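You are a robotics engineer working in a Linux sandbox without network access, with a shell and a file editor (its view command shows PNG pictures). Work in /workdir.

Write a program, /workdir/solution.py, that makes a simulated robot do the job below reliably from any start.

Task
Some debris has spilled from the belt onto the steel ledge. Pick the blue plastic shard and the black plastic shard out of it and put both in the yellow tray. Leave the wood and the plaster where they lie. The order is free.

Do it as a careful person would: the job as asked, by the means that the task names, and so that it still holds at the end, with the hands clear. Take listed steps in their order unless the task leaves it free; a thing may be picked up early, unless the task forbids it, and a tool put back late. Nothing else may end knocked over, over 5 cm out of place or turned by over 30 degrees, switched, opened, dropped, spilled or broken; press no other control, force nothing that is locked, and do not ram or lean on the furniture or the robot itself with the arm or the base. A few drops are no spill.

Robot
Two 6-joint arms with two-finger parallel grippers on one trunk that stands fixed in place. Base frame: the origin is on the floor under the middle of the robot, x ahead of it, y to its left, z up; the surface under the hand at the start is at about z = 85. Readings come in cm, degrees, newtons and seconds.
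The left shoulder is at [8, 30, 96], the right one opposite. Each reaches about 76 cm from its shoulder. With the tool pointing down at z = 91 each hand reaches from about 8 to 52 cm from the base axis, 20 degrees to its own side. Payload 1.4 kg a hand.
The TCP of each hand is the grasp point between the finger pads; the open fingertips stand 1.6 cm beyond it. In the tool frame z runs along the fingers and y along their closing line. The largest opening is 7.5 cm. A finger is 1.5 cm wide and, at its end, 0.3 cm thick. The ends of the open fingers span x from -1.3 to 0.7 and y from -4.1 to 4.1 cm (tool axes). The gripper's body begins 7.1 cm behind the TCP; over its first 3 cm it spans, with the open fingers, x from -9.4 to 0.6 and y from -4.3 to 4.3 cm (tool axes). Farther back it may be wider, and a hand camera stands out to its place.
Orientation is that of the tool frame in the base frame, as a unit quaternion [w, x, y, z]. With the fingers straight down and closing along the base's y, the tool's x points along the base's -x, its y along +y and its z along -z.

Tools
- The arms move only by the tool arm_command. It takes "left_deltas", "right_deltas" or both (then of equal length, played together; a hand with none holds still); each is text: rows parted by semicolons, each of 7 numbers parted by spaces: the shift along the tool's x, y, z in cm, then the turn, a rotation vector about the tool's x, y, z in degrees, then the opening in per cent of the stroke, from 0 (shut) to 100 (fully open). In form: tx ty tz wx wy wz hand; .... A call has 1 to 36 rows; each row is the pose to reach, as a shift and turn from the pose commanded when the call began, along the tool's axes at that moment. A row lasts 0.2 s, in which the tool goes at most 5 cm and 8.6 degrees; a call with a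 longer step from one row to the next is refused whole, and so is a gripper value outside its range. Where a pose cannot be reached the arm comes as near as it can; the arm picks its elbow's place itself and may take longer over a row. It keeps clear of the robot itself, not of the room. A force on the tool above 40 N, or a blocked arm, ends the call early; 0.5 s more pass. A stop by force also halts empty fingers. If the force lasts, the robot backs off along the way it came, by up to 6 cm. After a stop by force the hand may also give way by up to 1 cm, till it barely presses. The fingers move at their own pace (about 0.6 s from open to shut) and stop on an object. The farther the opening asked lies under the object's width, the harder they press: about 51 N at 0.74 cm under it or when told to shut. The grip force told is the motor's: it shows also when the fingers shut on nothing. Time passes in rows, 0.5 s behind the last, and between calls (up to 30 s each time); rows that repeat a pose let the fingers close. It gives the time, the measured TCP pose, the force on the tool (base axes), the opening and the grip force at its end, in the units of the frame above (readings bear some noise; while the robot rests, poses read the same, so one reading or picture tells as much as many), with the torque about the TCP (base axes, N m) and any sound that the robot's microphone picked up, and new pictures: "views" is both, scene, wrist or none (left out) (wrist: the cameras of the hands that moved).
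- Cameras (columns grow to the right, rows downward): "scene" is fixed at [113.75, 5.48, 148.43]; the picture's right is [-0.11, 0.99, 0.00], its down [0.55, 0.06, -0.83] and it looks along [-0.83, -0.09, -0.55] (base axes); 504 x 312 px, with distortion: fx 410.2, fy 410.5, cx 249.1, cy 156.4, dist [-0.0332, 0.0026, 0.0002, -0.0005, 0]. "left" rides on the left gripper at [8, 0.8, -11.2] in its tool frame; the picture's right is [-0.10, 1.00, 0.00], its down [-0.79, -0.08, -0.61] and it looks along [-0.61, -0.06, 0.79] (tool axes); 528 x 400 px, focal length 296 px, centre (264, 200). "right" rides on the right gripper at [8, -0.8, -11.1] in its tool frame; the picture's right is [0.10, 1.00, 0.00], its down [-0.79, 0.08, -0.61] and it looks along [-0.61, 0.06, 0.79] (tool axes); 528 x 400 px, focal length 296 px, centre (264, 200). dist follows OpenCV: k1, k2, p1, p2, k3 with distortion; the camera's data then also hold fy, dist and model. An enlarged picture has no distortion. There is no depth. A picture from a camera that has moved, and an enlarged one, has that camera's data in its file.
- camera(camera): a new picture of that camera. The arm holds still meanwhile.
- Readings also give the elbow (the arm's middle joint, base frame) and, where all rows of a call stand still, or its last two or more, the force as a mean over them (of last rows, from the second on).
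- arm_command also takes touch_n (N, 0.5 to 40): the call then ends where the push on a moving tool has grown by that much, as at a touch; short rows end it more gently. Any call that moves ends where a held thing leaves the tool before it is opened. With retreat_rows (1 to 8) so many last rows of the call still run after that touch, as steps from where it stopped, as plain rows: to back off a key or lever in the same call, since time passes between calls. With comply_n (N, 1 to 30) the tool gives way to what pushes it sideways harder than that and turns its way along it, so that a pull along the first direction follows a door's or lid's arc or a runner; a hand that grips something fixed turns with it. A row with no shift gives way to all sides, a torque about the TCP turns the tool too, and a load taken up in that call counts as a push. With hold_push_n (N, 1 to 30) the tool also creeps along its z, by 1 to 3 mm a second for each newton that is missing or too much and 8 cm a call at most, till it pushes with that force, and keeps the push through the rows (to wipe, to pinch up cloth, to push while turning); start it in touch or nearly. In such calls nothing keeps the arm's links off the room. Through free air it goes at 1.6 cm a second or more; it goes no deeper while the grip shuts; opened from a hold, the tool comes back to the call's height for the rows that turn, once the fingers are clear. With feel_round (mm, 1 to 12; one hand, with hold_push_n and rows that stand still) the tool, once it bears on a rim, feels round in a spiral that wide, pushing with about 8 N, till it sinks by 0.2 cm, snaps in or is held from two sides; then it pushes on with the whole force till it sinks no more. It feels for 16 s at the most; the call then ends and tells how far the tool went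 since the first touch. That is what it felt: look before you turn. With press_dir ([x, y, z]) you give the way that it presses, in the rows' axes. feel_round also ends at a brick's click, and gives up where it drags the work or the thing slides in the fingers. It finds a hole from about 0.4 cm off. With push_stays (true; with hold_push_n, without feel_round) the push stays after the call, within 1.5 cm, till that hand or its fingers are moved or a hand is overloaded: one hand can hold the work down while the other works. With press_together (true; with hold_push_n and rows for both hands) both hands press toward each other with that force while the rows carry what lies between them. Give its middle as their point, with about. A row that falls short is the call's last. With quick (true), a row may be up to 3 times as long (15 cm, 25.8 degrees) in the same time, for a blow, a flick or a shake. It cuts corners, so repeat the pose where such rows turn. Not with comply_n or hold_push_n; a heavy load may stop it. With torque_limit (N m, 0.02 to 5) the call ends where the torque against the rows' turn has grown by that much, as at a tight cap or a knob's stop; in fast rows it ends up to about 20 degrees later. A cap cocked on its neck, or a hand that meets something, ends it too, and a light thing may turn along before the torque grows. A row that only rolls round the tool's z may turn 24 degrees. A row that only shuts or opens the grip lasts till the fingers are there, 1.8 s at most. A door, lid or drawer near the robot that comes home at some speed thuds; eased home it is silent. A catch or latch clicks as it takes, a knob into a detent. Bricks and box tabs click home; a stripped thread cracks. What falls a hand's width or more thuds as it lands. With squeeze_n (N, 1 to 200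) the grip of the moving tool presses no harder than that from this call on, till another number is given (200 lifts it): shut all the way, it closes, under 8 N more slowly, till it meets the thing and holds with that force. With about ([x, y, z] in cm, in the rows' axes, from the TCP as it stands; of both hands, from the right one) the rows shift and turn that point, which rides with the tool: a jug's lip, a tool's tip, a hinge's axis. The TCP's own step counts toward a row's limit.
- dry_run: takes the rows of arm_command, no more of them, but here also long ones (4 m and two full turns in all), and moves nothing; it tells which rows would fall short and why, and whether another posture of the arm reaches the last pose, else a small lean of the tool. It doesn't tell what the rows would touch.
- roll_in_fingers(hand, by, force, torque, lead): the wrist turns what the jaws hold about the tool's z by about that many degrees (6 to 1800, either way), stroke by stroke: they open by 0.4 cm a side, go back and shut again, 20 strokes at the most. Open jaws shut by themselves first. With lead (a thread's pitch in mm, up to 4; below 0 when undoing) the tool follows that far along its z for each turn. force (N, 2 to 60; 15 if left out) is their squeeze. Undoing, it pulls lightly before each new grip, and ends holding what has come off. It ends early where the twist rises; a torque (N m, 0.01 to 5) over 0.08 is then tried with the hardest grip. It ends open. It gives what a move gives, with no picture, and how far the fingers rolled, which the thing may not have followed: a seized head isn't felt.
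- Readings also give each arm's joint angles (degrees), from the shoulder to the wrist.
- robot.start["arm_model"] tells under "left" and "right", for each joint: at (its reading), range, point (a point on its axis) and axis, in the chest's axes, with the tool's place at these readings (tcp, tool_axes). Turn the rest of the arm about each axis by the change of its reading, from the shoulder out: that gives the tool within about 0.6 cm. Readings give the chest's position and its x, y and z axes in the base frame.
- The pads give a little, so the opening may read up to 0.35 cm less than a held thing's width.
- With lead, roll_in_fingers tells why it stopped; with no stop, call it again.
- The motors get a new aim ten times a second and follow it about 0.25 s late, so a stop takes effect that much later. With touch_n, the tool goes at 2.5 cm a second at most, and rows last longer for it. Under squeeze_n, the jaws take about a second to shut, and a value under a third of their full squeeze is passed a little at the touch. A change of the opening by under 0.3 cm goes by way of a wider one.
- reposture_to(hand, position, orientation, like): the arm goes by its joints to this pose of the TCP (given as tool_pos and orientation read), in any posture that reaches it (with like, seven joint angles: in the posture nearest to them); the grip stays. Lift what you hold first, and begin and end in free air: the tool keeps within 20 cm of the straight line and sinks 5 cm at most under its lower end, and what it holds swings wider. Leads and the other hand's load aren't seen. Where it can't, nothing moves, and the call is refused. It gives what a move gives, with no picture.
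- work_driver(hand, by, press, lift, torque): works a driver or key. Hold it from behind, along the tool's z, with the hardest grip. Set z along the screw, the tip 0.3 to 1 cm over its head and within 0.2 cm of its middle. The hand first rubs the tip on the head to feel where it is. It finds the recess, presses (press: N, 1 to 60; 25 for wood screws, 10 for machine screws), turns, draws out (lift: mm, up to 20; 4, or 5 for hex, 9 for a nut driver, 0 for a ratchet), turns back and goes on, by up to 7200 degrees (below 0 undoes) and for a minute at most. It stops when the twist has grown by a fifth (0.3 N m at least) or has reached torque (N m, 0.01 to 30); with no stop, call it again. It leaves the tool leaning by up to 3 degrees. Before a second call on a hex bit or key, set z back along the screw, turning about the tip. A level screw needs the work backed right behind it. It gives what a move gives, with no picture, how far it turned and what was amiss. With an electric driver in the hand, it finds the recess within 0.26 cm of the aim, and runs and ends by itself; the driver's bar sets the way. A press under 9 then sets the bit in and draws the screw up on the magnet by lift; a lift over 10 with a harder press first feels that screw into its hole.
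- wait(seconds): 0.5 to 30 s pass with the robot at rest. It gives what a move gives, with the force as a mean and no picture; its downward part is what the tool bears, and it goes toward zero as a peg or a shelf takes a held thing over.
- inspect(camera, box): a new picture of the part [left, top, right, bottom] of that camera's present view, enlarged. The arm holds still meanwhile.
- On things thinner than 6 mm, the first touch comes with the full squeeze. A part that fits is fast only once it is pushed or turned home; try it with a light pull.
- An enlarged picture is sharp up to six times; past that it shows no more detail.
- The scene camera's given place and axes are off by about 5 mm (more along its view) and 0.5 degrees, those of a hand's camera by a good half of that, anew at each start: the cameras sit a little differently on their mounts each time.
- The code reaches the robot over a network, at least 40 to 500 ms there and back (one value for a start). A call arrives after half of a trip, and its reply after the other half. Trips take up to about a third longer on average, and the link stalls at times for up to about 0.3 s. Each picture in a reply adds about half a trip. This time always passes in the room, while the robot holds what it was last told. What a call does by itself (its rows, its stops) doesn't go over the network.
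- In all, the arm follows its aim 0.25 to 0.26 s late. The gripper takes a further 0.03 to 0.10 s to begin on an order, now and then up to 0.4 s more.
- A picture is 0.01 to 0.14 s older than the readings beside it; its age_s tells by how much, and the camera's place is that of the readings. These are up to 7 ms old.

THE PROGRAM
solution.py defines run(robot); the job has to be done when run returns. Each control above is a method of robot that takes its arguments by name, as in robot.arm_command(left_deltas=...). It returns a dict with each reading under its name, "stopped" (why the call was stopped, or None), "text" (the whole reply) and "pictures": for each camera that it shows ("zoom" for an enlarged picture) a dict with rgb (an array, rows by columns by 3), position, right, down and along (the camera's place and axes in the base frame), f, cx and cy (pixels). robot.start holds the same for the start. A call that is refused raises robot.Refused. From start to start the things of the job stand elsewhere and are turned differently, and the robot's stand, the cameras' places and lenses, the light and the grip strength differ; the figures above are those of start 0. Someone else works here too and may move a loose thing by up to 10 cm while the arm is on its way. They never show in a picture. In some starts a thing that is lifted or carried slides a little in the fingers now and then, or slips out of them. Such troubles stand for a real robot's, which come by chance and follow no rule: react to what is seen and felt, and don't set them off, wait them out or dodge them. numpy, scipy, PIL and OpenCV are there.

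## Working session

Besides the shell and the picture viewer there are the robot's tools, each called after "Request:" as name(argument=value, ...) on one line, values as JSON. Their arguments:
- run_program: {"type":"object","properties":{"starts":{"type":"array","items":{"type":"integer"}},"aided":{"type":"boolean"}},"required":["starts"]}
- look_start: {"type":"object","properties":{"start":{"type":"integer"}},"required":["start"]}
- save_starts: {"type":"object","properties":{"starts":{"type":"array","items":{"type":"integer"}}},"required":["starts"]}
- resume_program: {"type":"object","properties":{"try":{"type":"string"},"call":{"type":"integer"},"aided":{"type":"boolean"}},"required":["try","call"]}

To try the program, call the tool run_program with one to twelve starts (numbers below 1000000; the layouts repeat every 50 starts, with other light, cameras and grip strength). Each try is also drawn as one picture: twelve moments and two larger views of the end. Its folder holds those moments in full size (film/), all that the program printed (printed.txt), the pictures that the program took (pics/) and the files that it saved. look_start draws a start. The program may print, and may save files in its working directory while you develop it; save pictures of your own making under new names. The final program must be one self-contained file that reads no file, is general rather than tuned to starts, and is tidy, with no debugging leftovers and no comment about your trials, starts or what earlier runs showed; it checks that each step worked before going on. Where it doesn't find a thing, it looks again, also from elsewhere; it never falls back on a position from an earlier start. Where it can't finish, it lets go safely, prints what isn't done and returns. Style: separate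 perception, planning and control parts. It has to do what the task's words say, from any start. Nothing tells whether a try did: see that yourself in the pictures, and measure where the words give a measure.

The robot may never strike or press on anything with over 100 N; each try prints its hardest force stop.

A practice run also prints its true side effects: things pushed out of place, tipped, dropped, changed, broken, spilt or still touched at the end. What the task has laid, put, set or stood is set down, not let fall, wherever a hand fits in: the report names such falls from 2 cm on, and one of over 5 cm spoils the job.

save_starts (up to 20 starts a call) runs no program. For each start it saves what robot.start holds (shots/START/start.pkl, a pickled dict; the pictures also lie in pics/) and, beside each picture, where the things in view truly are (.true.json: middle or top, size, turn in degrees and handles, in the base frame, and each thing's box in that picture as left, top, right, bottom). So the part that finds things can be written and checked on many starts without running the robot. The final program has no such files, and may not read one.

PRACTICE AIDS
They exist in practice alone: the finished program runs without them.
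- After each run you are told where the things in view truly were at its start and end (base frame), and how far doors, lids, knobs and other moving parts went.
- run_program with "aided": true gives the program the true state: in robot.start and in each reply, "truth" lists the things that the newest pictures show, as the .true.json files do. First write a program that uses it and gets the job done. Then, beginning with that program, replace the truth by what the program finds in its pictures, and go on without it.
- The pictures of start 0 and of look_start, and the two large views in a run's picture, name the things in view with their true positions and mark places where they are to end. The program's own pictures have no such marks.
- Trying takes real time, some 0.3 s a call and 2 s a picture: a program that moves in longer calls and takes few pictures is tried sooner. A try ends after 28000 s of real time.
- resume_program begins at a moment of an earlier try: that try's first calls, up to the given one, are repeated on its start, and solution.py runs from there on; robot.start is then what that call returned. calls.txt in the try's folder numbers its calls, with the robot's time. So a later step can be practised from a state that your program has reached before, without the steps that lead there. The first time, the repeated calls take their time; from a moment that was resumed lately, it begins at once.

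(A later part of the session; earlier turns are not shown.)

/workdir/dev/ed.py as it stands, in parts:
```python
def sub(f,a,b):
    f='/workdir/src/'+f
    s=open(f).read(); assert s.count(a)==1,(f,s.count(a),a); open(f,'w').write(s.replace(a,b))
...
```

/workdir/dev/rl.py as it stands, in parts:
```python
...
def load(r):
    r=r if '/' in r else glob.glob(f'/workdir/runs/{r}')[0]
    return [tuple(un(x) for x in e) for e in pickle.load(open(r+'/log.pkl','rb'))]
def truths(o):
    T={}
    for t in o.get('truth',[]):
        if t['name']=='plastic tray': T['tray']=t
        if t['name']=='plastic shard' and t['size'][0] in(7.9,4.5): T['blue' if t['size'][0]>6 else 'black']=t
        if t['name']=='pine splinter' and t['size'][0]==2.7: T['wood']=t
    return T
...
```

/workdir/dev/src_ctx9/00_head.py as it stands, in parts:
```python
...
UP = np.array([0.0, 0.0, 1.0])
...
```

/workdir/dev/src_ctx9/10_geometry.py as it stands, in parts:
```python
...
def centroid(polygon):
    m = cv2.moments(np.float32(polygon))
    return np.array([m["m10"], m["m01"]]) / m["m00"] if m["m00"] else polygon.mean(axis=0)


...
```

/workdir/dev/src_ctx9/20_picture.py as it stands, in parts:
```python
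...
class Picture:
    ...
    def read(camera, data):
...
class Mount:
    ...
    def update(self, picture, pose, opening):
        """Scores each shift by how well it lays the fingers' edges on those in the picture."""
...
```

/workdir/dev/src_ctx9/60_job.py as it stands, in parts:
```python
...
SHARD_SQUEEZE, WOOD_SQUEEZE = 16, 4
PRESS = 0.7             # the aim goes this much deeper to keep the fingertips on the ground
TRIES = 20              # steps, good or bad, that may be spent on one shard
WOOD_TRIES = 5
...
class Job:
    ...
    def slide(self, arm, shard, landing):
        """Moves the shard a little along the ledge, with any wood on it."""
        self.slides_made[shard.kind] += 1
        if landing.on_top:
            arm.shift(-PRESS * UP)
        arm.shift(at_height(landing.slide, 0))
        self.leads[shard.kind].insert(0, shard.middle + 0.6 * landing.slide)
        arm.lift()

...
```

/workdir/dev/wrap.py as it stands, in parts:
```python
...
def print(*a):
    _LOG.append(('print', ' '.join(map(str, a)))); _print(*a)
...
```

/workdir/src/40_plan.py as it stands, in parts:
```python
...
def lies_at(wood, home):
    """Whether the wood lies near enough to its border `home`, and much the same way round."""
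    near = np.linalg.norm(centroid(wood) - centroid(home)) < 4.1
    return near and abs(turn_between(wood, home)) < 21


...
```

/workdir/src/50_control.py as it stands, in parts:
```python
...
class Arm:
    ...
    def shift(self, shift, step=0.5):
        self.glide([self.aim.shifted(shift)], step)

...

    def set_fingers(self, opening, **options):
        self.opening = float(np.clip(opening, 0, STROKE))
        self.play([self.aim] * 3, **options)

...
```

```bash
cd /workdir; python3 dev/rl.py 034_start35 158 178 | cut -c1-210; ls runs/034_start35 runs/026_start20; cat > dev/t53.py <<'EOF'
# measured against true final offset of the wood
__name__='y'; exec(open('/workdir/dev/rl.py').read())
import os
for r in sorted(glob.glob('/workdir/runs/0[23]*')):
    if not os.path.exists(r+'/log.pkl') or r.split('/')[-1]<'021': continue
    try: L=load(r)
    except Exception as x: continue
    T={}; w0=None; out=[]
    for e in L:
        if e[0]=='call':
            T.update(truths(e[3]))
            if w0 is None and 'wood' in T: w0=np.array(T['wood']['centre'][:2])
        if e[0]=='find_bare_wood' and e[2] is not None and w0 is not None:
            m=centroid(e[2].wood)-centroid(e[1][1]); t=np.array(T['wood']['centre'][:2])-w0
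            out.append(f"meas {m.round(1)} {np.linalg.norm(m):.1f} true {t.round(1)} {np.linalg.norm(t):.1f} err {(m-t).round(1)} | home err {(centroid(e[1][1])-w0).round(1)}")
    for o in out: print(os.path.basename(r),o)
EOF
timeout 570 python3 dev/t53.py
```

```text
158 368s play<rest<track l tip [52.67 22.48 86.97] lag [ 0.04  0.27 -0.03] [ 0.3  0.3 -0.3] w 5.1 F 0.3    blue[52.3, 22.2, 85.1]-141 tray[46.9, -6.0, 88.7]-92 black[55.0, -27.5, 85.4]97 wood[57.1, 21.1, 85.2]-
   refind (array([ 0.01, -0.24]), -0.4)
159 371s play<glide<hop l tip [52.4  21.85 86.41] lag [-0.08  0.25 -0.59] [0.2 0.5 0.1] w 5.1 F 1.6   
160 372s play<glide<shift l tip [52.35 21.86 85.43] lag [-0.13  0.26 -0.55] [0.3 0.7 0.1] w 5.1 F 0.9   
161 373s play<glide<shift l tip [52.36 21.85 85.34] lag [-0.12  0.25 -0.29] [0.3 0.7 0.1] w 5.13 F 1.8   
162 374s play<glide<shift l tip [52.36 21.85 85.32] lag [-0.12  0.25  0.04] [0.2 0.5 0.1] w 5.13 F 3.8   
163 375s play<rest<track l tip [52.36 21.85 85.32] lag [-0.12  0.25  0.04] [0.2 0.5 0.1] w 5.13 F 2.8   
   refind (array([-0.2 , -0.13]), 0.0)
164 376s play<glide<shift l tip [52.35 21.86 85.27] lag [-0.13  0.26  0.69] [0.3 0.1 0.1] w 5.13 F 4.3   
165 378s play<set_fingers<grip l tip [52.38 21.86 85.27] lag [-0.1   0.26  0.69] [0.3 0.1 0.1] w 3.39 F 1.5    blue[52.3, 22.3, 85.2]-142
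166 380s play<set_fingers<grip l tip [52.38 21.86 85.27] lag [-0.1   0.26  0.69] [0.3 0.1 0.1] w 3.39 F 2.7   
167 381s play<set_fingers<grip l tip [52.38 21.86 85.27] lag [-0.1   0.26  0.69] [0.3 0.1 0.1] w 3.39 F 1.4   
168 382s play<set_fingers<grip l tip [52.38 21.86 85.27] lag [-0.1   0.26  0.69] [0.3 0.1 0.1] w 3.38 F 1.5   
169 384s play<glide<shift l tip [52.59 21.72 89.56] lag [0.11 0.12 0.29] [ 0.2 -0.4 -0.1] w 3.38 F -1.0    blue[52.5, 22.2, 89.5]-142
170 389s play<follow<go l tip [43.14  2.87 96.37] lag [0.09 0.03 0.27] [-0.1 -0.1  0.5] w 3.38 F 0.3    blue[43.8, 2.7, 96.2]147 tilt7
171 390s play<rest<put_in_tray l tip [43.13  2.87 96.37] lag [0.08 0.03 0.27] [-0.1 -0.1  0.5] w 3.38 F 0.0   
172 392s play<follow<go l tip [43.12  3.01 89.23] lag [0.07 0.16 0.43] [-0.1 -0.5  0.6] w 3.38 F 0.8    blue[43.3, 2.8, 89.2]146
173 395s play<glide<shift l tip [43.21  2.87 85.66] lag [0.17 0.02 0.39] [ 0.  -0.4  0.5] w 3.38 F 2.4    blue[43.4, 2.7, 85.6]146
174 396s play<glide<shift l tip [43.23  2.88 85.64] lag [0.19 0.03 0.72] [ 0.  -0.4  0.5] w 3.38 F 5.1   
175 397s play<glide<shift l tip [43.23  2.88 85.62] lag [0.18 0.03 1.06] [-0.1 -0.6  0.5] w 3.38 F 5.5   
176 398s play<set_fingers<set_down l tip [43.28  3.01 85.62] lag [0.23 0.16 1.06] [ 0.2 -0.8  0.4] w 4.26 F 4.6    blue[43.2, 2.5, 85.5]146 tray[46.7, -6.2, 88.7]-92
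177 400s play<glide<shift l tip [43.18  3.05 89.88] lag [0.14 0.2  0.26] [ 0.  -0.5  0.2] w 4.28 F -3.2   
178 404s play<follow<go l tip [42.94  2.92 92.92] lag [-0.1  -0.13 -0.48] [ 0.3  0.6 -0.4] w 0.49 F 3.7   
runs/026_start20:
calls.txt
film
film.png
pics
printed.txt
solution.py

runs/034_start35:
calls.txt
film
film.png
log.pkl
pics
printed.txt
solution.py
024_start107 meas [ 0.6 -0.1] 0.6 true [0.4 0. ] 0.4 err [ 0.2 -0.1] | home err [-0.1  0.1]
024_start50 meas [0.4 1.7] 1.7 true [0.3 1.4] 1.4 err [0.1 0.3] | home err [0.3 0.2]
024_start52 meas [ 1.4 -0. ] 1.4 true [ 0.8 -0.4] 0.9 err [0.6 0.4] | home err [-0.4  0. ]
024_start53 meas [1.3 1.9] 2.3 true [1.8 2. ] 2.7 err [-0.5 -0.1] | home err [-0.3 -0.2]
024_start55 meas [1.6 0.7] 1.8 true [1.2 0.4] 1.3 err [0.4 0.3] | home err [ 0.3 -0.4]
024_start59 meas [0.7 0.4] 0.8 true [0.3 0.3] 0.4 err [0.4 0.1] | home err [-0.7 -0.2]
024_start60 meas [0.4 0.3] 0.5 true [0.1 0.2] 0.2 err [0.3 0.1] | home err [0.3 0.3]
024_start63 meas [ 3.8 -0.5] 3.8 true [3.4 0. ] 3.4 err [ 0.4 -0.5] | home err [-0.8  0.8]
024_start65 meas [-0.4  0.7] 0.8 true [-0.2  0.4] 0.4 err [-0.2  0.3] | home err [-0.6  0. ]
024_start66 meas [-1.5  1. ] 1.8 true [-1.6  0.5] 1.7 err [0.1 0.5] | home err [-0.1 -0.8]
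024_start67 meas [-2.4  1.8] 3.0 true [-2.3  1.6] 2.8 err [-0.1  0.2] | home err [ 0.3 -0.5]
024_start68 meas [-3.7  0.2] 3.7 true [-3.2 -0.1] 3.2 err [-0.5  0.3] | home err [0.5 0.1]
025_start101 meas [4.4 1.1] 4.5 true [-1.   1.6] 1.9 err [ 5.4 -0.5] | home err [-4.8  0.3]
025_start101 meas [ 0.2 -0.1] 0.2 true [-4.6  0.5] 4.6 err [ 4.8 -0.6] | home err [-4.8  0.3]
025_start101 meas [0.4 0.2] 0.4 true [-4.3  0.6] 4.3 err [ 4.7 -0.4] | home err [-4.8  0.3]
025_start101 meas [ 0.2 -0.3] 0.3 true [-4.5  0.2] 4.5 err [ 4.7 -0.5] | home err [-4.8  0.3]
025_start103 meas [3.4 4.8] 5.9 true [1.9 1.8] 2.6 err [1.5 3. ] | home err [-1.5 -2.7]
025_start103 meas [ 0.4 -0.6] 0.7 true [-1.9 -3.8] 4.2 err [2.3 3.2] | home err [-1.5 -2.7]
025_start104 meas [ 2.4 -1.4] 2.8 true [1.7 2.8] 3.3 err [ 0.7 -4.2] | home err [-1.   4.1]
025_start111 meas [6.2 0.7] 6.3 true [ 3.  -0.1] 3.0 err [3.2 0.8] | home err [-3.6 -1.3]
025_start111 meas [0.5 0.3] 0.6 true [-2.7 -0.7] 2.8 err [3.2 1. ] | home err [-3.6 -1.3]
025_start114 meas [2.8 5.7] 6.4 true [-0.1  2.3] 2.3 err [2.9 3.4] | home err [-2.5 -3.5]
025_start114 meas [0.2 0.7] 0.7 true [-2.4 -2.6] 3.5 err [2.6 3.3] | home err [-2.5 -3.5]
025_start119 meas [ 0.1 -3.3] 3.3 true [-2.1 -1. ] 2.3 err [ 2.2 -2.3] | home err [-1.3  2.2]
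025_start119 meas [-0.2 -0.4] 0.4 true [-2.4  1.8] 3.0 err [ 2.2 -2.2] | home err [-1.3  2.2]
025_start119 meas [0.7 0.1] 0.7 true [-1.6  2.3] 2.8 err [ 2.3 -2.2] | home err [-1.3  2.2]
025_start119 meas [0.4 0.1] 0.4 true [-1.9  2.2] 2.9 err [ 2.3 -2.1] | home err [-1.3  2.2]
027_start22 meas [ 1.7 -1.4] 2.2 true [ 1.6 -1.7] 2.3 err [0.1 0.3] | home err [-0.2 -0.2]
027_start23 meas [-2.6 -0.9] 2.8 true [-2.6 -1.1] 2.8 err [-0.   0.2] | home err [0.5 0.1]
027_start28 meas [0.6 1. ] 1.1 true [0.3 1.1] 1.1 err [ 0.3 -0.1] | home err [ 0.5 -0.4]
028_start125 meas [-1.4  0.1] 1.4 true [-2.4  0.5] 2.5 err [ 1.  -0.4] | home err [-1.2  0.7]
028_start22 meas [ 1.1 -2.2] 2.5 true [ 1.2 -2.4] 2.7 err [-0.1  0.2] | home err [-0.2 -0.2]
028_start25 meas [-2.3  0.2] 2.3 true [-2.4 -0.3] 2.4 err [0.1 0.5] | home err [-0.8 -0.1]
028_start28 meas [-0.8  2.4] 2.5 true [-1.2  2.9] 3.1 err [ 0.4 -0.5] | home err [-0.2 -0. ]
028_start75 meas [-3.9  0.5] 3.9 true [-3.  -0.2] 3.0 err [-0.9  0.7] | home err [0.6 0.2]
028_start78 meas [-0.3  2.6] 2.7 true [-0.6  3.2] 3.3 err [ 0.3 -0.6] | home err [-0.8  0.5]
029_start128 meas [0.2 3.2] 3.2 true [-0.2  3.6] 3.6 err [ 0.4 -0.4] | home err [-0.  -0.2]
029_start28 meas [0. 2.] 2.0 true [-0.4  2.5] 2.5 err [ 0.4 -0.5] | home err [-0.1 -0.2]
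029_start54 meas [-2.2 -1. ] 2.4 true [-2.1 -0.9] 2.3 err [-0.1 -0.1] | home err [-0.3 -0.2]
029_start62 meas [-0.8  0.8] 1.1 true [-1.   0.7] 1.2 err [0.2 0.1] | home err [ 0.2 -0.3]
029_start68 meas [-4.   0.5] 4.0 true [-3.1  0. ] 3.1 err [-0.9  0.5] | home err [0.8 0. ]
031_start36 meas [0.2 0.1] 0.2 true [0.5 0.1] 0.5 err [-0.3 -0. ] | home err [ 0.4 -0.1]
031_start36 meas [0.4 0.1] 0.4 true [0.6 0.3] 0.7 err [-0.2 -0.2] | home err [ 0.4 -0.1]
032_start135 meas [ 2.  -2.7] 3.3 true [ 1.5 -2.8] 3.2 err [0.5 0.1] | home err [ 1.2 -0.2]
032_start136 meas [0.1 0.1] 0.2 true [0.1 0.4] 0.4 err [ 0.  -0.3] | home err [0.4 0.1]
032_start36 meas [0.7 0.5] 0.8 true [0.7 0.8] 1.1 err [-0.  -0.3] | home err [0.2 0.1]
032_start85 meas [-0.5 -2.4] 2.4 true [-1.  -2.5] 2.7 err [0.5 0.1] | home err [1.  0.1]
032_start86 meas [0.3 0.6] 0.7 true [0.7 0.8] 1.1 err [-0.4 -0.2] | home err [0.6 0.1]
034_start185 meas [-1.6 -3.1] 3.5 true [-2.4 -2.8] 3.7 err [ 0.8 -0.3] | home err [0.8 0.1]
034_start235 meas [-0.7 -3.4] 3.4 true [-1.1 -3.2] 3.4 err [ 0.4 -0.2] | home err [ 0.3 -0.1]
034_start285 meas [-1.   3.8] 3.9 true [-1.6  4.3] 4.6 err [ 0.6 -0.5] | home err [0.2 0.6]
034_start35 meas [ 4.1 -0.5] 4.2 true [3.4 0. ] 3.4 err [ 0.7 -0.5] | home err [0.3 0.5]
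034_start35 meas [ 3.9 -0.5] 3.9 true [3.4 0. ] 3.4 err [ 0.5 -0.5] | home err [0.3 0.5]
034_start85 meas [-1.5 -3.2] 3.6 true [-1.8 -2.9] 3.4 err [ 0.3 -0.3] | home err [0.9 0.2]
```

```bash
cd /workdir; cat > /tmp/e4.py <<'EOF'
exec(open('/workdir/dev/ed.py').read())
sub('40_plan.py','centroid(home)) < 4.1','centroid(home)) < 3.8')
sub('50_control.py','''    def set_fingers(self, opening''','''    def bear_down(self):
        """Aims a little deeper, to keep the fingertips on what they touch."""
        self.shift(-np.clip(2.2 - self.lag, 0, 0.7) * UP)

    def set_fingers(self, opening''')
sub('60_job.py','''PRESS = 0.7             # the aim goes this much deeper to keep the fingertips on the ground
''','')
sub('60_job.py','''            arm.shift(-PRESS * UP)
        arm.shift(at''','''            arm.bear_down()
        arm.shift(at''')
sub('60_job.py','''        arm.shift(-PRESS * UP)
        arm.grip''','''        arm.bear_down()
        arm.grip''')
EOF
python3 /tmp/e4.py; grep -n 'PRESS' src/*.py; dev/build.sh
```

```text
2004 solution.py
```

Request:
run_program(starts=[150,151,152,153,154,155,156,157,158,159], aided=true)

```text
start 150: the program ran to its end; ended at 318 s after 129 calls; force stops 0; side effects: none; picture: runs/035_start150/film.png
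truly, at the start (base frame, cm): plastic shard middle [49.5, 23.1, 85.1], turned -48.0 degrees; plastic tray middle [48.2, 0.7, 88.7], turned 84.0 degrees; plastic shard middle [61.4, -23.4, 85.4], turned -145.0 degrees; chipboard chip middle [45.0, -30.8, 85.4], turned -90.0 degrees; pine stick middle [44.0, 36.0, 85.4], turned -50.0 degrees; pine splinter middle [50.6, 21.3, 85.5], turned -55.0 degrees; plywood chip middle [59.0, -33.9, 85.6], turned -90.0 degrees; weathered splinter middle [77.0, -39.3, 86.5], turned -117.0 degrees; weathered offcut middle [78.9, -21.8, 85.7], turned -136.0 degrees; plaster lump middle [79.6, -29.9, 85.4], turned -155.0 degrees; plaster lump middle [79.1, -21.0, 86.9], turned -62.0 degrees; pine splinter middle [80.8, -25.2, 86.7], turned -158.0 degrees; chipboard piece middle [79.7, -38.3, 85.6], turned -66.0 degrees; chipboard chip middle [74.8, -53.8, 86.8], turned -130.0 degrees; pine splinter middle [80.8, -40.5, 86.5], turned -127.0 degrees; pine splinter middle [77.6, -50.5, 86.8], turned -103.0 degrees
truly, at the end (base frame, cm): plastic shard middle [44.2, 10.8, 85.5], turned 128.0 degrees; plastic tray middle [48.0, 0.6, 88.7], turned 84.0 degrees; plastic shard middle [51.0, -1.3, 85.8], turned -144.0 degrees; pine stick middle [44.0, 36.0, 85.4], turned -50.0 degrees; chipboard chip middle [45.0, -30.8, 85.4], turned -90.0 degrees; pine splinter middle [50.2, 23.6, 85.2], turned -59.0 degrees; small plasterboard piece middle [59.0, 39.0, 85.4], turned -90.0 degrees; plywood chip middle [59.0, -33.9, 85.6], turned -90.0 degrees
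the black shard lies in the tray
the blue shard lies in the tray

start 151: the program ran to its end; ended at 288 s after 106 calls; force stops 0; side effects: none; picture: runs/035_start151/film.png
truly, at the start (base frame, cm): plastic shard middle [45.3, 30.6, 85.1], turned -178.0 degrees; plastic tray middle [44.0, 11.7, 88.7], turned 173.0 degrees; plastic shard middle [45.7, -26.7, 85.4], turned -47.0 degrees; chipboard chip middle [40.0, -25.8, 85.4], turned -90.0 degrees; pine splinter middle [43.3, 30.9, 85.5], turned 175.0 degrees; plywood chip middle [54.0, -28.9, 85.6], turned -90.0 degrees; small plasterboard piece middle [54.0, 44.0, 85.4], turned -90.0 degrees; pine stick middle [39.0, 41.0, 85.4], turned -50.0 degrees; pine splinter middle [70.7, 27.8, 85.3], turned -48.0 degrees; pine splinter middle [71.2, 33.8, 85.2], turned -66.0 degrees; pine splinter middle [70.8, 20.0, 85.3], turned -34.0 degrees; pine splinter middle [69.9, 50.7, 85.2], turned -90.0 degrees; weathered splinter middle [72.0, -34.3, 86.5], turned -117.0 degrees; weathered splinter middle [82.2, 34.2, 85.3], turned -42.0 degrees; plastic trim piece middle [83.2, 28.8, 86.8], turned -30.0 degrees; pine lath middle [83.8, 26.6, 85.6], turned -28.0 degrees
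truly, at the end (base frame, cm): plastic shard middle [37.6, 14.8, 85.5], turned 158.0 degrees; plastic tray middle [44.0, 11.8, 88.7], turned 173.0 degrees; plastic shard middle [35.0, 7.9, 85.8], turned 56.0 degrees; pine stick middle [39.0, 41.0, 85.4], turned -50.0 degrees; pine splinter middle [41.9, 33.2, 85.2], turned 173.0 degrees; chipboard chip middle [40.0, -25.8, 85.4], turned -90.0 degrees; small plasterboard piece middle [54.0, 44.0, 85.4], turned -90.0 degrees; plywood chip middle [54.0, -28.9, 85.6], turned -90.0 degrees; chipboard chip middle [69.8, -48.8, 86.8], turned -130.0 degrees; pine splinter middle [69.9, 50.7, 85.2], turned -90.0 degrees; pine splinter middle [71.2, 33.8, 85.2], turned -66.0 degrees; weathered splinter middle [72.0, -34.3, 86.5], turned -117.0 degrees; pine splinter middle [70.7, 27.8, 85.3], turned -48.0 degrees
truly, parts that move: emergency stop slides from 0 (shut) to 8 (open) mm: 0 at the start, 0 to 0 on the way, 0 at the end
the black shard lies in the tray
the blue shard lies in the tray

start 152: the program ran to its end; ended at 281 s after 102 calls; force stops 0; side effects: none; picture: runs/035_start152/film.png
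truly, at the start (base frame, cm): plastic shard middle [51.7, 30.7, 85.1], turned 7.0 degrees; plastic tray middle [44.9, 7.4, 88.7], turned 92.0 degrees; plastic shard middle [49.0, -21.5, 85.4], turned 156.0 degrees; chipboard chip middle [40.0, -20.8, 85.4], turned -90.0 degrees; pine stick middle [39.0, 46.0, 85.4], turned -50.0 degrees; plywood chip middle [54.0, -23.9, 85.6], turned -90.0 degrees; small plasterboard piece middle [54.0, 49.0, 85.4], turned -90.0 degrees; weathered splinter middle [72.0, -29.3, 86.5], turned -117.0 degrees; chipboard chip middle [69.8, -43.8, 86.8], turned -130.0 degrees; pine splinter middle [53.8, 30.6, 85.5], turned 0.0 degrees; chipboard piece middle [74.7, -28.3, 85.6], turned -66.0 degrees; pine splinter middle [75.8, -30.5, 86.5], turned -127.0 degrees; weathered offcut middle [76.5, -39.5, 85.7], turned -154.0 degrees; weathered offcut middle [73.9, -11.8, 85.7], turned -136.0 degrees; pine block middle [76.7, -40.3, 88.6], turned -114.0 degrees; pine splinter middle [75.8, -15.2, 86.7], turned -158.0 degrees
truly, at the end (base frame, cm): plastic shard middle [43.3, 13.1, 85.5], turned -17.0 degrees; plastic tray middle [44.8, 7.2, 88.7], turned 92.0 degrees; plastic shard middle [38.8, -1.8, 85.8], turned -166.0 degrees; pine stick middle [39.0, 46.0, 85.4], turned -50.0 degrees; pine splinter middle [50.5, 29.4, 85.2], turned 7.0 degrees; small plasterboard piece middle [54.0, 49.0, 85.4], turned -90.0 degrees; chipboard chip middle [40.0, -20.8, 85.4], turned -90.0 degrees; plywood chip middle [54.0, -23.9, 85.6], turned -90.0 degrees; chipboard chip middle [69.8, -43.8, 86.8], turned -130.0 degrees; pine splinter middle [71.2, 38.8, 85.2], turned -66.0 degrees; pine splinter middle [70.7, 32.8, 85.3], turned -48.0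 degrees; pine splinter middle [72.6, -40.5, 86.8], turned -103.0 degrees; pine splinter middle [69.9, 55.7, 85.2], turned -90.0 degrees; weathered splinter middle [72.0, -29.3, 86.5], turned -117.0 degrees; pine splinter middle [72.2, -57.2, 86.7], turned -3.0 degrees
the black shard lies in the tray
the blue shard lies in the tray

start 153: the program ran to its end; ended at 281 s after 109 calls; force stops 0; side effects: none; picture: runs/035_start153/film.png
truly, at the start (base frame, cm): plastic shard middle [41.8, 24.4, 85.1], turned 103.0 degrees; plastic tray middle [43.5, 1.1, 88.7], turned -174.0 degrees; plastic shard middle [38.9, -25.1, 85.4], turned 131.0 degrees; chipboard chip middle [40.0, -30.8, 85.4], turned -90.0 degrees; pine splinter middle [41.8, 26.5, 85.5], turned 96.0 degrees; pine stick middle [39.0, 36.0, 85.4], turned -50.0 degrees; plywood chip middle [54.0, -33.9, 85.6], turned -90.0 degrees; small plasterboard piece middle [54.0, 39.0, 85.4], turned -90.0 degrees; weathered offcut middle [73.9, -21.8, 85.7], turned -136.0 degrees; plaster lump middle [74.6, -29.9, 85.4], turned -155.0 degrees; plaster lump middle [74.1, -21.0, 86.9], turned -62.0 degrees; pine splinter middle [75.8, -25.2, 86.7], turned -158.0 degrees; chipboard piece middle [74.7, -38.3, 85.6], turned -66.0 degrees; plaster lump middle [75.1, -15.0, 86.9], turned -149.0 degrees; weathered splinter middle [78.2, -24.8, 86.8], turned -99.0 degrees; weathered offcut middle [76.5, -49.5, 85.7], turned -154.0 degrees
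truly, at the end (base frame, cm): plastic shard middle [45.4, 5.8, 85.5], turned 152.0 degrees; plastic tray middle [43.5, 1.0, 88.7], turned -173.0 degrees; plastic shard middle [38.0, -1.7, 85.8], turned -133.0 degrees; pine stick middle [39.0, 36.0, 85.4], turned -50.0 degrees; chipboard chip middle [40.0, -30.8, 85.4], turned -90.0 degrees; pine splinter middle [43.9, 28.1, 85.2], turned 93.0 degrees; small plasterboard piece middle [54.0, 39.0, 85.4], turned -90.0 degrees; plywood chip middle [54.0, -33.9, 85.6], turned -90.0 degrees; pine splinter middle [69.9, 45.7, 85.2], turned -90.0 degrees; chipboard chip middle [69.8, -53.8, 86.8], turned -130.0 degrees; weathered splinter middle [72.0, -39.3, 86.5], turned -117.0 degrees; weathered splinter middle [70.7, -57.1, 89.2], turned -127.0 degrees; pine splinter middle [72.6, -50.5, 86.8], turned -103.0 degrees; pine splinter middle [71.2, 28.8, 85.2], turned -66.0 degrees; pine splinter middle [70.7, 22.8, 85.3], turned -48.0 degrees
truly, parts that move: emergency stop slides from 0 (shut) to 8 (open) mm: 0 at the start, 0 to 0 on the way, 0 at the end
the black shard lies in the tray
the blue shard lies in the tray

start 154: the program ran to its end; ended at 331 s after 128 calls; force stops 0; side effects: none; picture: runs/035_start154/film.png
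truly, at the start (base frame, cm): plastic shard middle [49.1, 27.1, 85.1], turned 99.0 degrees; plastic tray middle [47.0, 5.0, 88.7], turned -90.0 degrees; plastic shard middle [47.8, -20.5, 85.4], turned -120.0 degrees; chipboard chip middle [40.0, -25.8, 85.4], turned -90.0 degrees; plywood chip middle [54.0, -28.9, 85.6], turned -90.0 degrees; pine stick middle [39.0, 41.0, 85.4], turned -50.0 degrees; small plasterboard piece middle [54.0, 44.0, 85.4], turned -90.0 degrees; pine splinter middle [49.1, 29.2, 85.5], turned 92.0 degrees; weathered splinter middle [72.0, -34.3, 86.5], turned -117.0 degrees; chipboard chip middle [69.8, -48.8, 86.8], turned -130.0 degrees; plaster lump middle [74.6, -24.9, 85.4], turned -155.0 degrees; chipboard piece middle [74.7, -33.3, 85.6], turned -66.0 degrees; pine splinter middle [72.6, -45.5, 86.8], turned -103.0 degrees; weathered offcut middle [73.9, -16.8, 85.7], turned -136.0 degrees; pine splinter middle [75.8, -35.5, 86.5], turned -127.0 degrees; plaster lump middle [74.1, -16.0, 86.9], turned -62.0 degrees
truly, at the end (base frame, cm): plastic shard middle [42.9, 13.7, 85.5], turned -17.0 degrees; plastic tray middle [47.0, 5.0, 88.7], turned -90.0 degrees; plastic shard middle [45.0, -3.1, 85.8], turned -171.0 degrees; pine stick middle [39.0, 41.0, 85.4], turned -50.0 degrees; chipboard chip middle [40.0, -25.8, 85.4], turned -90.0 degrees; pine splinter middle [47.0, 27.6, 85.2], turned 85.0 degrees; small plasterboard piece middle [54.0, 44.0, 85.4], turned -90.0 degrees; plywood chip middle [54.0, -28.9, 85.6], turned -90.0 degrees; chipboard chip middle [69.8, -48.8, 86.8], turned -130.0 degrees; weathered splinter middle [70.7, -52.1, 89.2], turned -127.0 degrees; pine splinter middle [69.9, 50.7, 85.2],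 turned -90.0 degrees; pine splinter middle [72.6, -45.5, 86.8], turned -103.0 degrees; weathered splinter middle [72.0, -34.3, 86.5], turned -117.0 degrees; pine splinter middle [70.7, 27.8, 85.3], turned -48.0 degrees
the black shard lies in the tray
the blue shard lies in the tray

start 155: the program ran to its end; ended at 444 s after 194 calls; force stops 0; side effects: none; picture: runs/035_start155/film.png
truly, at the start (base frame, cm): plastic shard middle [56.7, 29.9, 85.1], turned -150.0 degrees; plastic tray middle [43.2, 5.8, 88.7], turned -81.0 degrees; plastic shard middle [39.3, -19.5, 85.4], turned 159.0 degrees; chipboard chip middle [40.0, -25.8, 85.4], turned -90.0 degrees; pine stick middle [39.0, 41.0, 85.4], turned -50.0 degrees; plywood chip middle [54.0, -28.9, 85.6], turned -90.0 degrees; pine splinter middle [54.7, 29.2, 85.5], turned -157.0 degrees; small plasterboard piece middle [54.0, 44.0, 85.4], turned -90.0 degrees; pine splinter middle [70.7, 27.8, 85.3], turned -48.0 degrees; pine splinter middle [71.2, 33.8, 85.2], turned -66.0 degrees; weathered splinter middle [72.0, -34.3, 86.5], turned -117.0 degrees; pine splinter middle [70.8, 20.0, 85.3], turned -34.0 degrees; plaster lump middle [74.6, -24.9, 85.4], turned -155.0 degrees; chipboard chip middle [69.8, -48.8, 86.8], turned -130.0 degrees; chipboard piece middle [74.7, -33.3, 85.6], turned -66.0 degrees; weathered offcut middle [73.9, -16.8, 85.7], turned -136.0 degrees
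truly, at the end (base frame, cm): plastic shard middle [40.0, 11.8, 85.5], turned 156.0 degrees; plastic tray middle [43.2, 5.7, 88.7], turned -81.0 degrees; plastic shard middle [40.5, -3.2, 85.8], turned -139.0 degrees; pine stick middle [39.0, 41.0, 85.4], turned -50.0 degrees; chipboard chip middle [40.0, -25.8, 85.4], turned -90.0 degrees; small plasterboard piece middle [54.0, 44.0, 85.4], turned -90.0 degrees; plywood chip middle [54.0, -28.9, 85.6], turned -90.0 degrees; pine splinter middle [54.6, 27.3, 85.2], turned -160.0 degrees; emergency stop middle [40.0, 81.5, 94.1], slid to 0.0 (shut 0.0, open 0.8); chipboard chip middle [69.8, -48.8, 86.8], turned -130.0 degrees; weathered splinter middle [70.7, -52.1, 89.2], turned -127.0 degrees; pine splinter middle [69.9, 50.7, 85.2], turned -90.0 degrees; pine splinter middle [72.6, -45.5, 86.8], turned -103.0 degrees; pine splinter middle [71.2, 33.8, 85.2], turned -66.0 degrees; weathered splinter middle [72.0, -34.3, 86.5], turned -117.0 degrees; pine splinter middle [70.7, 27.8, 85.3], turned -48.0 degrees
truly, parts that move: emergency stop slides from 0 (shut) to 8 (open) mm: 0 at the start, 0 to 0 on the way, 0 at the end
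blue shard: the fingers do not come down where they should
the black shard lies in the tray
the blue shard lies in the tray

start 156: the program ran to its end; ended at 270 s after 103 calls; force stops 0; side effects: none; picture: runs/035_start156/film.png
truly, at the start (base frame, cm): plastic shard middle [40.7, 34.0, 85.1], turned 167.0 degrees; plastic tray middle [49.1, 4.5, 88.7], turned 80.0 degrees; plastic shard middle [53.0, -19.0, 85.4], turned -25.0 degrees; pine splinter middle [38.8, 34.8, 85.5], turned 160.0 degrees; chipboard chip middle [45.0, -20.8, 85.4], turned -90.0 degrees; pine stick middle [44.0, 46.0, 85.4], turned -50.0 degrees; plywood chip middle [59.0, -23.9, 85.6], turned -90.0 degrees; small plasterboard piece middle [59.0, 49.0, 85.4], turned -90.0 degrees; pine splinter middle [75.7, 32.8, 85.3], turned -48.0 degrees; pine splinter middle [75.8, 25.0, 85.3], turned -34.0 degrees; weathered splinter middle [77.0, -29.3, 86.5], turned -117.0 degrees; pine splinter middle [76.2, 38.8, 85.2], turned -66.0 degrees; chipboard chip middle [74.8, -43.8, 86.8], turned -130.0 degrees; chipboard piece middle [79.7, -28.3, 85.6], turned -66.0 degrees; pine splinter middle [80.8, -30.5, 86.5], turned -127.0 degrees; pine splinter middle [80.4, 43.0, 85.2], turned -38.0 degrees
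truly, at the end (base frame, cm): plastic shard middle [48.1, 13.8, 85.5], turned 165.0 degrees; plastic tray middle [49.1, 4.5, 88.7], turned 81.0 degrees; plastic shard middle [45.3, -4.4, 85.8], turned 37.0 degrees; pine splinter middle [38.2, 37.2, 85.2], turned 158.0 degrees; pine stick middle [44.0, 46.0, 85.4], turned -50.0 degrees; chipboard chip middle [45.0, -20.8, 85.4], turned -90.0 degrees; small plasterboard piece middle [59.0, 49.0, 85.4], turned -90.0 degrees; plywood chip middle [59.0, -23.9, 85.6], turned -90.0 degrees
the black shard lies in the tray
the blue shard lies in the tray

start 157: the program ran to its end; ended at 305 s after 123 calls; force stops 0; side effects: none; picture: runs/035_start157/film.png
truly, at the start (base frame, cm): plastic shard middle [53.1, 31.5, 85.1], turned 31.0 degrees; plastic tray middle [44.2, 4.8, 88.7], turned 91.0 degrees; plastic shard middle [38.4, -17.9, 85.4], turned -85.0 degrees; chipboard chip middle [40.0, -25.8, 85.4], turned -90.0 degrees; plywood chip middle [54.0, -28.9, 85.6], turned -90.0 degrees; pine stick middle [39.0, 41.0, 85.4], turned -50.0 degrees; small plasterboard piece middle [54.0, 44.0, 85.4], turned -90.0 degrees; weathered splinter middle [72.0, -34.3, 86.5], turned -117.0 degrees; pine splinter middle [55.1, 32.3, 85.5], turned 24.0 degrees; chipboard chip middle [69.8, -48.8, 86.8], turned -130.0 degrees; chipboard piece middle [74.7, -33.3, 85.6], turned -66.0 degrees; weathered offcut middle [73.9, -16.8, 85.7], turned -136.0 degrees; pine splinter middle [75.8, -35.5, 86.5], turned -127.0 degrees; pine splinter middle [75.8, -20.2, 86.7], turned -158.0 degrees; weathered splinter middle [70.7, -52.1, 89.2], turned -127.0 degrees; weathered offcut middle [76.5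, -44.5, 85.7], turned -154.0 degrees
truly, at the end (base frame, cm): plastic shard middle [42.4, 11.0, 85.5], turned -21.0 degrees; plastic tray middle [44.1, 4.7, 88.7], turned 91.0 degrees; plastic shard middle [39.7, -4.5, 85.8], turned 41.0 degrees; pine stick middle [39.0, 41.0, 85.4], turned -50.0 degrees; chipboard chip middle [40.0, -25.8, 85.4], turned -90.0 degrees; small plasterboard piece middle [54.0, 44.0, 85.4], turned -90.0 degrees; plywood chip middle [54.0, -28.9, 85.6], turned -90.0 degrees; pine splinter middle [55.8, 32.0, 85.2], turned 23.0 degrees; chipboard chip middle [69.8, -48.8, 86.8], turned -130.0 degrees; pine splinter middle [69.9, 50.7, 85.2], turned -90.0 degrees; weathered splinter middle [70.7, -52.1, 89.2], turned -127.0 degrees; pine splinter middle [71.2, 33.8, 85.2], turned -66.0 degrees; weathered splinter middle [72.0, -34.3, 86.5], turned -117.0 degrees; pine splinter middle [72.6, -45.5, 86.8], turned -103.0 degrees; pine splinter middle [70.7, 27.8, 85.3], turned -48.0 degrees
the black shard lies in the tray
the blue shard lies in the tray

start 158: the program ran to its end; ended at 424 s after 155 calls; force stops 0; side effects: none; picture: runs/035_start158/film.png
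truly, at the start (base frame, cm): plastic shard middle [46.8, 24.1, 85.1], turned -43.0 degrees; plastic tray middle [52.0, 0.0, 88.7], turned -90.0 degrees; plastic shard middle [48.8, -22.7, 85.4], turned -28.0 degrees; chipboard chip middle [45.0, -30.8, 85.4], turned -90.0 degrees; pine stick middle [44.0, 36.0, 85.4], turned -50.0 degrees; plywood chip middle [59.0, -33.9, 85.6], turned -90.0 degrees; small plasterboard piece middle [59.0, 39.0, 85.4], turned -90.0 degrees; pine splinter middle [76.2, 28.8, 85.2], turned -66.0 degrees; pine splinter middle [75.7, 22.8, 85.3], turned -48.0 degrees; pine splinter middle [74.9, 45.7, 85.2], turned -90.0 degrees; pine splinter middle [75.8, 15.0, 85.3], turned -34.0 degrees; pine splinter middle [80.4, 33.0, 85.2], turned -38.0 degrees; chipboard chip middle [74.8, -53.8, 86.8], turned -130.0 degrees; pine splinter middle [77.6, -50.5, 86.8], turned -103.0 degrees; pine splinter middle [81.1, 42.7, 85.3], turned -95.0 degrees; weathered splinter middle [75.7, -57.1, 89.2], turned -127.0 degrees
truly, at the end (base frame, cm): plastic shard middle [50.8, 7.5, 85.5], turned -19.0 degrees; plastic tray middle [52.0, 0.2, 88.7], turned -90.0 degrees; plastic shard middle [45.7, -8.0, 85.8], turned 31.0 degrees; pine stick middle [43.9, 36.1, 85.4], turned -50.0 degrees; chipboard chip middle [45.0, -30.8, 85.4], turned -90.0 degrees; pine splinter middle [47.7, 22.4, 85.2], turned -50.0 degrees; small plasterboard piece middle [59.0, 39.0, 85.4], turned -90.0 degrees; plywood chip middle [59.0, -33.9, 85.6], turned -90.0 degrees; emergency stop middle [45.0, 76.5, 94.1], slid to 0.0 (shut 0.0, open 0.8)
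truly, parts that move: emergency stop slides from 0 (shut) to 8 (open) mm: 0 at the start, 0 to 0 on the way, 0 at the end
the black shard lies in the tray
the blue shard lies in the tray

start 159: the program ran to its end; ended at 366 s after 127 calls; force stops 0; side effects: none; picture: runs/035_start159/film.png
truly, at the start (base frame, cm): plastic shard middle [54.1, 19.4, 85.1], turned 45.0 degrees; plastic tray middle [46.3, -3.7, 88.7], turned -87.0 degrees; plastic shard middle [51.6, -31.2, 85.4], turned -81.0 degrees; pine stick middle [39.0, 31.0, 85.4], turned -50.0 degrees; chipboard chip middle [40.0, -35.8, 85.4], turned -90.0 degrees; small plasterboard piece middle [54.0, 34.0, 85.4], turned -90.0 degrees; plywood chip middle [54.0, -38.9, 85.6], turned -90.0 degrees; pine splinter middle [55.8, 20.6, 85.5], turned 38.0 degrees; pine splinter middle [70.7, 17.8, 85.3], turned -48.0 degrees; weathered offcut middle [73.9, -26.8, 85.7], turned -136.0 degrees; plaster lump middle [74.1, -26.0, 86.9], turned -62.0 degrees; weathered splinter middle [72.0, -44.3, 86.5], turned -117.0 degrees; pine splinter middle [75.8, -30.2, 86.7], turned -158.0 degrees; plaster lump middle [75.1, -20.0, 86.9], turned -149.0 degrees; pine splinter middle [70.8, 10.0, 85.3], turned -34.0 degrees; chipboard piece middle [74.7, -43.3, 85.6], turned -66.0 degrees
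truly, at the end (base frame, cm): plastic shard middle [42.0, 4.8, 85.5], turned -32.0 degrees; plastic tray middle [46.3, -3.7, 88.7], turned -87.0 degrees; plastic shard middle [44.3, -10.6, 85.8], turned 30.0 degrees; chipboard chip middle [40.0, -35.8, 85.4], turned -90.0 degrees; pine stick middle [39.0, 31.0, 85.4], turned -50.0 degrees; plywood chip middle [54.0, -38.9, 85.6], turned -90.0 degrees; small plasterboard piece middle [54.0, 34.0, 85.4], turned -90.0 degrees; pine splinter middle [55.9, 20.3, 85.2], turned 35.0 degrees; pine splinter middle [69.9, 40.7, 85.2], turned -90.0 degrees; weathered splinter middle [72.0, -44.3, 86.5], turned -117.0 degrees; chipboard chip middle [69.8, -58.8, 86.8], turned -130.0 degrees; pine splinter middle [72.6, -55.5, 86.8], turned -103.0 degrees; weathered splinter middle [70.7, -62.1, 89.2], turned -127.0 degrees
truly, parts that move: emergency stop slides from 0 (shut) to 8 (open) mm: 0 at the start, 0 to 0 on the way, 0 at the end; belt stop button slides from 0 (shut) to 4 (open) mm: -0 at the start, -0 to -0 on the way, -0 at the end
the black shard lies in the tray
the blue shard lies in the tray
```

```bash
cd /workdir; python3 dev/rl.py 035_start158 0 999 -q | cut -c1-190 | grep -v 'refind\|set_fingers<grip' ; echo; python3 dev/rl.py 035_start155 0 999 -q | cut -c1-150 | grep -v 'set_fingers<grip'
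```

```text
   leads [array([ 49.3, -22.6])] 21
   leads [array([47. , 24.8])] 9
   study black (array([ 49.12, -22.77]), array([4.4, 1.8]), 0.6, False)
   GRASP [ 48.88 -22.58  85.  ] y-36p4 op 3.6  cost 1.9 state [52.1  0.  90.1 -0.3 -1.1  5.8  0.2 -0.3  0.6 -6.6  0.1 -2.7  0.2  0.2  0.5]
44 116s play<set_fingers<set_down r tip [45.8  -8.77 85.53] lag [0.24 0.07 1.34] [ 0.4 -1.3 -0.3] w 2.47 F 4.9    tray[52.0, 0.1, 88.7]-90 black[45.7, -8.1, 85.8]31
   study black (array([45.89, -8.35]), array([4.5, 1.8]), 0.7, False)
   study blue (array([46.31, 23.52]), array([7.8, 3.4]), 0.6, True)
   GRASP [45.68 22.98 85.3 ] y-0p-0 op 0.5 SLIDE[3.2 5.5] cost 9.4 state [52.2 -0.  90.  -0.3 -1.1  5.7  0.3 -0.3  0.6 -6.5 -0.  -2.7  0.   0.3  0.4]
   study blue (array([48.5 , 27.47]), array([7.8, 3.5]), 0.9, True)
   GRASP [49.25 25.79 85.3 ] y-33p16 op 2.7  cost 7.8 state [52.2 -0.  90.  -0.2 -1.1  5.8  0.4 -0.2  0.6 -6.5 -0.  -2.7  0.   0.3  0.4]
100 259s play<set_fingers<set_down l tip [47.64 22.94 85.58] lag [0.47 0.19 0.68] [ 0.  -1.1 -0. ] w 2.26 F 2.6    blue[48.9, 27.6, 85.1]-43 wood[47.7, 22.4, 85.2]-50
   study blue (array([48.39, 27.26]), array([7.8, 3.4]), 0.7, False)
   GRASP [47.21 28.36 85.  ] y-36p-0 op 5.1  cost 6.6 state [52.2 -0.  90.   0.  -1.1  5.7  0.4 -0.2  0.6 -6.5 -0.  -2.8  0.   0.3  0.4]
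135 334s play<set_fingers<set_down l tip [48.01  8.59 85.77] lag [ 0.11 -0.19  1.53] [-0.9 -0.8  0. ] w 3.81 F 6.6    blue[50.8, 7.5, 85.5]-19 tray[52.0, 0.2, 88.7]-90 black[45.7, -8.0, 85.8
   study black (array([45.96, -8.31]), array([4.5, 1.8]), 0.8, False)
   study blue (array([50.65,  7.66]), array([7.8, 3.4]), 0.4, False)
   bare wood None
   bare wood None
   bare wood None
   bare wood (array([-0.06,  0.  ]), 0)
   ('print', 'the black shard lies in the tray')
   ('print', 'the blue shard lies in the tray')
   ('cpu', 95.033761122)

   leads [array([ 39.4, -19.2])] 17
   leads [array([57.4, 30.3])] 9
   study black (array([ 39.45, -19.33]), array([4.4, 1.7]), 0.3, False)
   GRASP [ 39.43 -19.36  85.  ] y-24p-0 op 3.5  cost 0.2 state [43.3  5.9 98.9 -5.  -1.6  2.1 -0.1 -0.4  0.3  0.2  2.1 -3.1  0.2  0.1 -0.1]
   refind (array([0.02, 0.04]), -0.1)
   refind (array([-0.07,  0.04]), -0.0)
   refind (array([-0.03,  0.03]), -0.0)
43 108s play<set_fingers<set_down r tip [40.45 -3.31 85.53] lag [0.19 0.14 1.26] [ 0.5 -0.9 -0.1] w 2.52 F 5.6    tray[43.2, 5.8, 88.7]-82 black[40.5,
   study black (array([40.46, -3.16]), array([4.3, 1.8]), 0.8, False)
   study blue (array([57.23, 29.95]), array([7.5, 3.3]), 2.1, True)
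   GRASP [57.87 30.41 85.3 ] y-0p24 op 0.5 SLIDE[-4.2  1.5] cost 8.8 state [43.3  5.9 98.7 -4.7 -1.9  2.1 -0.1 -0.3  0.3  0.7  2.2 -3.2  0.2 -0.1 -0. 
   refind (array([ 0.11, -0.04]), -0.2)
   refind (array([-0.17, -0.01]), 0.1)
   refind (array([ 0.07, -0.02]), -0.2)
   study blue (array([54.31, 30.71]), array([7.6, 3.3]), 0.8, True)
   GRASP [55.03 31.31 85.3 ] y-0p16 op 0.5 SLIDE[-2.8  1. ] cost 7.8 state [43.4  5.8 98.5 -4.7 -2.1  2.2 -0.  -0.1  0.3  0.7  2.2 -3.1  0.3 -0.1 -0. 
   refind (array([0.1 , 0.02]), -0.5)
   refind (array([ 0.15, -0.09]), -0.2)
   refind (array([0.54, 0.05]), -0.2)
   refind (array([0.65, 0.2 ]), 0.1)
   refind (array([ 1.15, -0.  ]), -0.1)
   refind (array([0.06, 0.05]), 0.1)
   ('print', 'blue shard: the fingers do not come down where they should')
   study blue (array([57.4 , 30.81]), array([7.5, 3.3]), 2.3, True)
   GRASP [58.68 31.19 85.3 ] y-30p30 op 0.5 SLIDE[-5.6  2. ] cost 9.5 state [43.4  5.8 98.3 -4.6 -2.3  1.9 -0.1 -0.1  0.1  0.7  2.3 -2.9  0.2 -0.1 -0.
   refind (array([0.05, 0.09]), 2.4)
   refind (array([-0.04,  0.  ]), -0.2)
   refind (array([0.11, 0.03]), -1.3)
   study blue (array([53.16, 32.11]), array([7.6, 3.3]), 0.2, True)
   GRASP [51.35 31.43 85.3 ] y39p8 op 2.7  cost 7.2 state [43.4  5.8 98.3 -4.8 -2.5  1.9 -0.1 -0.   0.2  0.7  2.3 -2.8  0.2 -0.1 -0. ]
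   refind (array([-0.01, -0.11]), 0.2)
   refind (array([-0.06, -0.02]), 0.1)
   refind (array([-0.1,  0.1]), -0.1)
146 346s play<set_fingers<set_down l tip [55.14 27.6  84.74] lag [ 0.42 -0.11  1.44] [-0.3 -1.8 -0. ] w 2.29 F 1.4    wood[54.6, 27.3, 85.2]-160
   study blue (array([53.1 , 32.19]), array([7.5, 3.3]), 0.7, False)
   GRASP [52.31 31.89 85.  ] y30p8 op 5.1  cost 2.8 state [43.4  5.8 98.3 -4.8 -2.6  1.9 -0.1  0.1  0.2  0.7  2.3 -2.8  0.2 -0.1 -0. ]
   refind (array([-0.19,  0.11]), 0.5)
   refind (array([ 0.36, -0.18]), -0.4)
   refind (array([-0.61,  0.11]), 0.4)
184 410s play<set_fingers<set_down l tip [40.49 11.98 85.45] lag [ 0.23 -0.07  1.41] [-0.4 -1.2  0.1] w 4.15 F 4.8    blue[40.0, 11.8, 85.5]156 tray[4
   study black (array([40.69, -3.4 ]), array([4.6, 1.9]), 0.9, False)
   study blue (array([40.54, 11.67]), array([7.7, 3.4]), 0.3, False)
   bare wood (array([ 0.24, -1.74]), -6)
   ('print', 'the black shard lies in the tray')
   ('print', 'the blue shard lies in the tray')
   ('cpu', 112.47334919299999)
```

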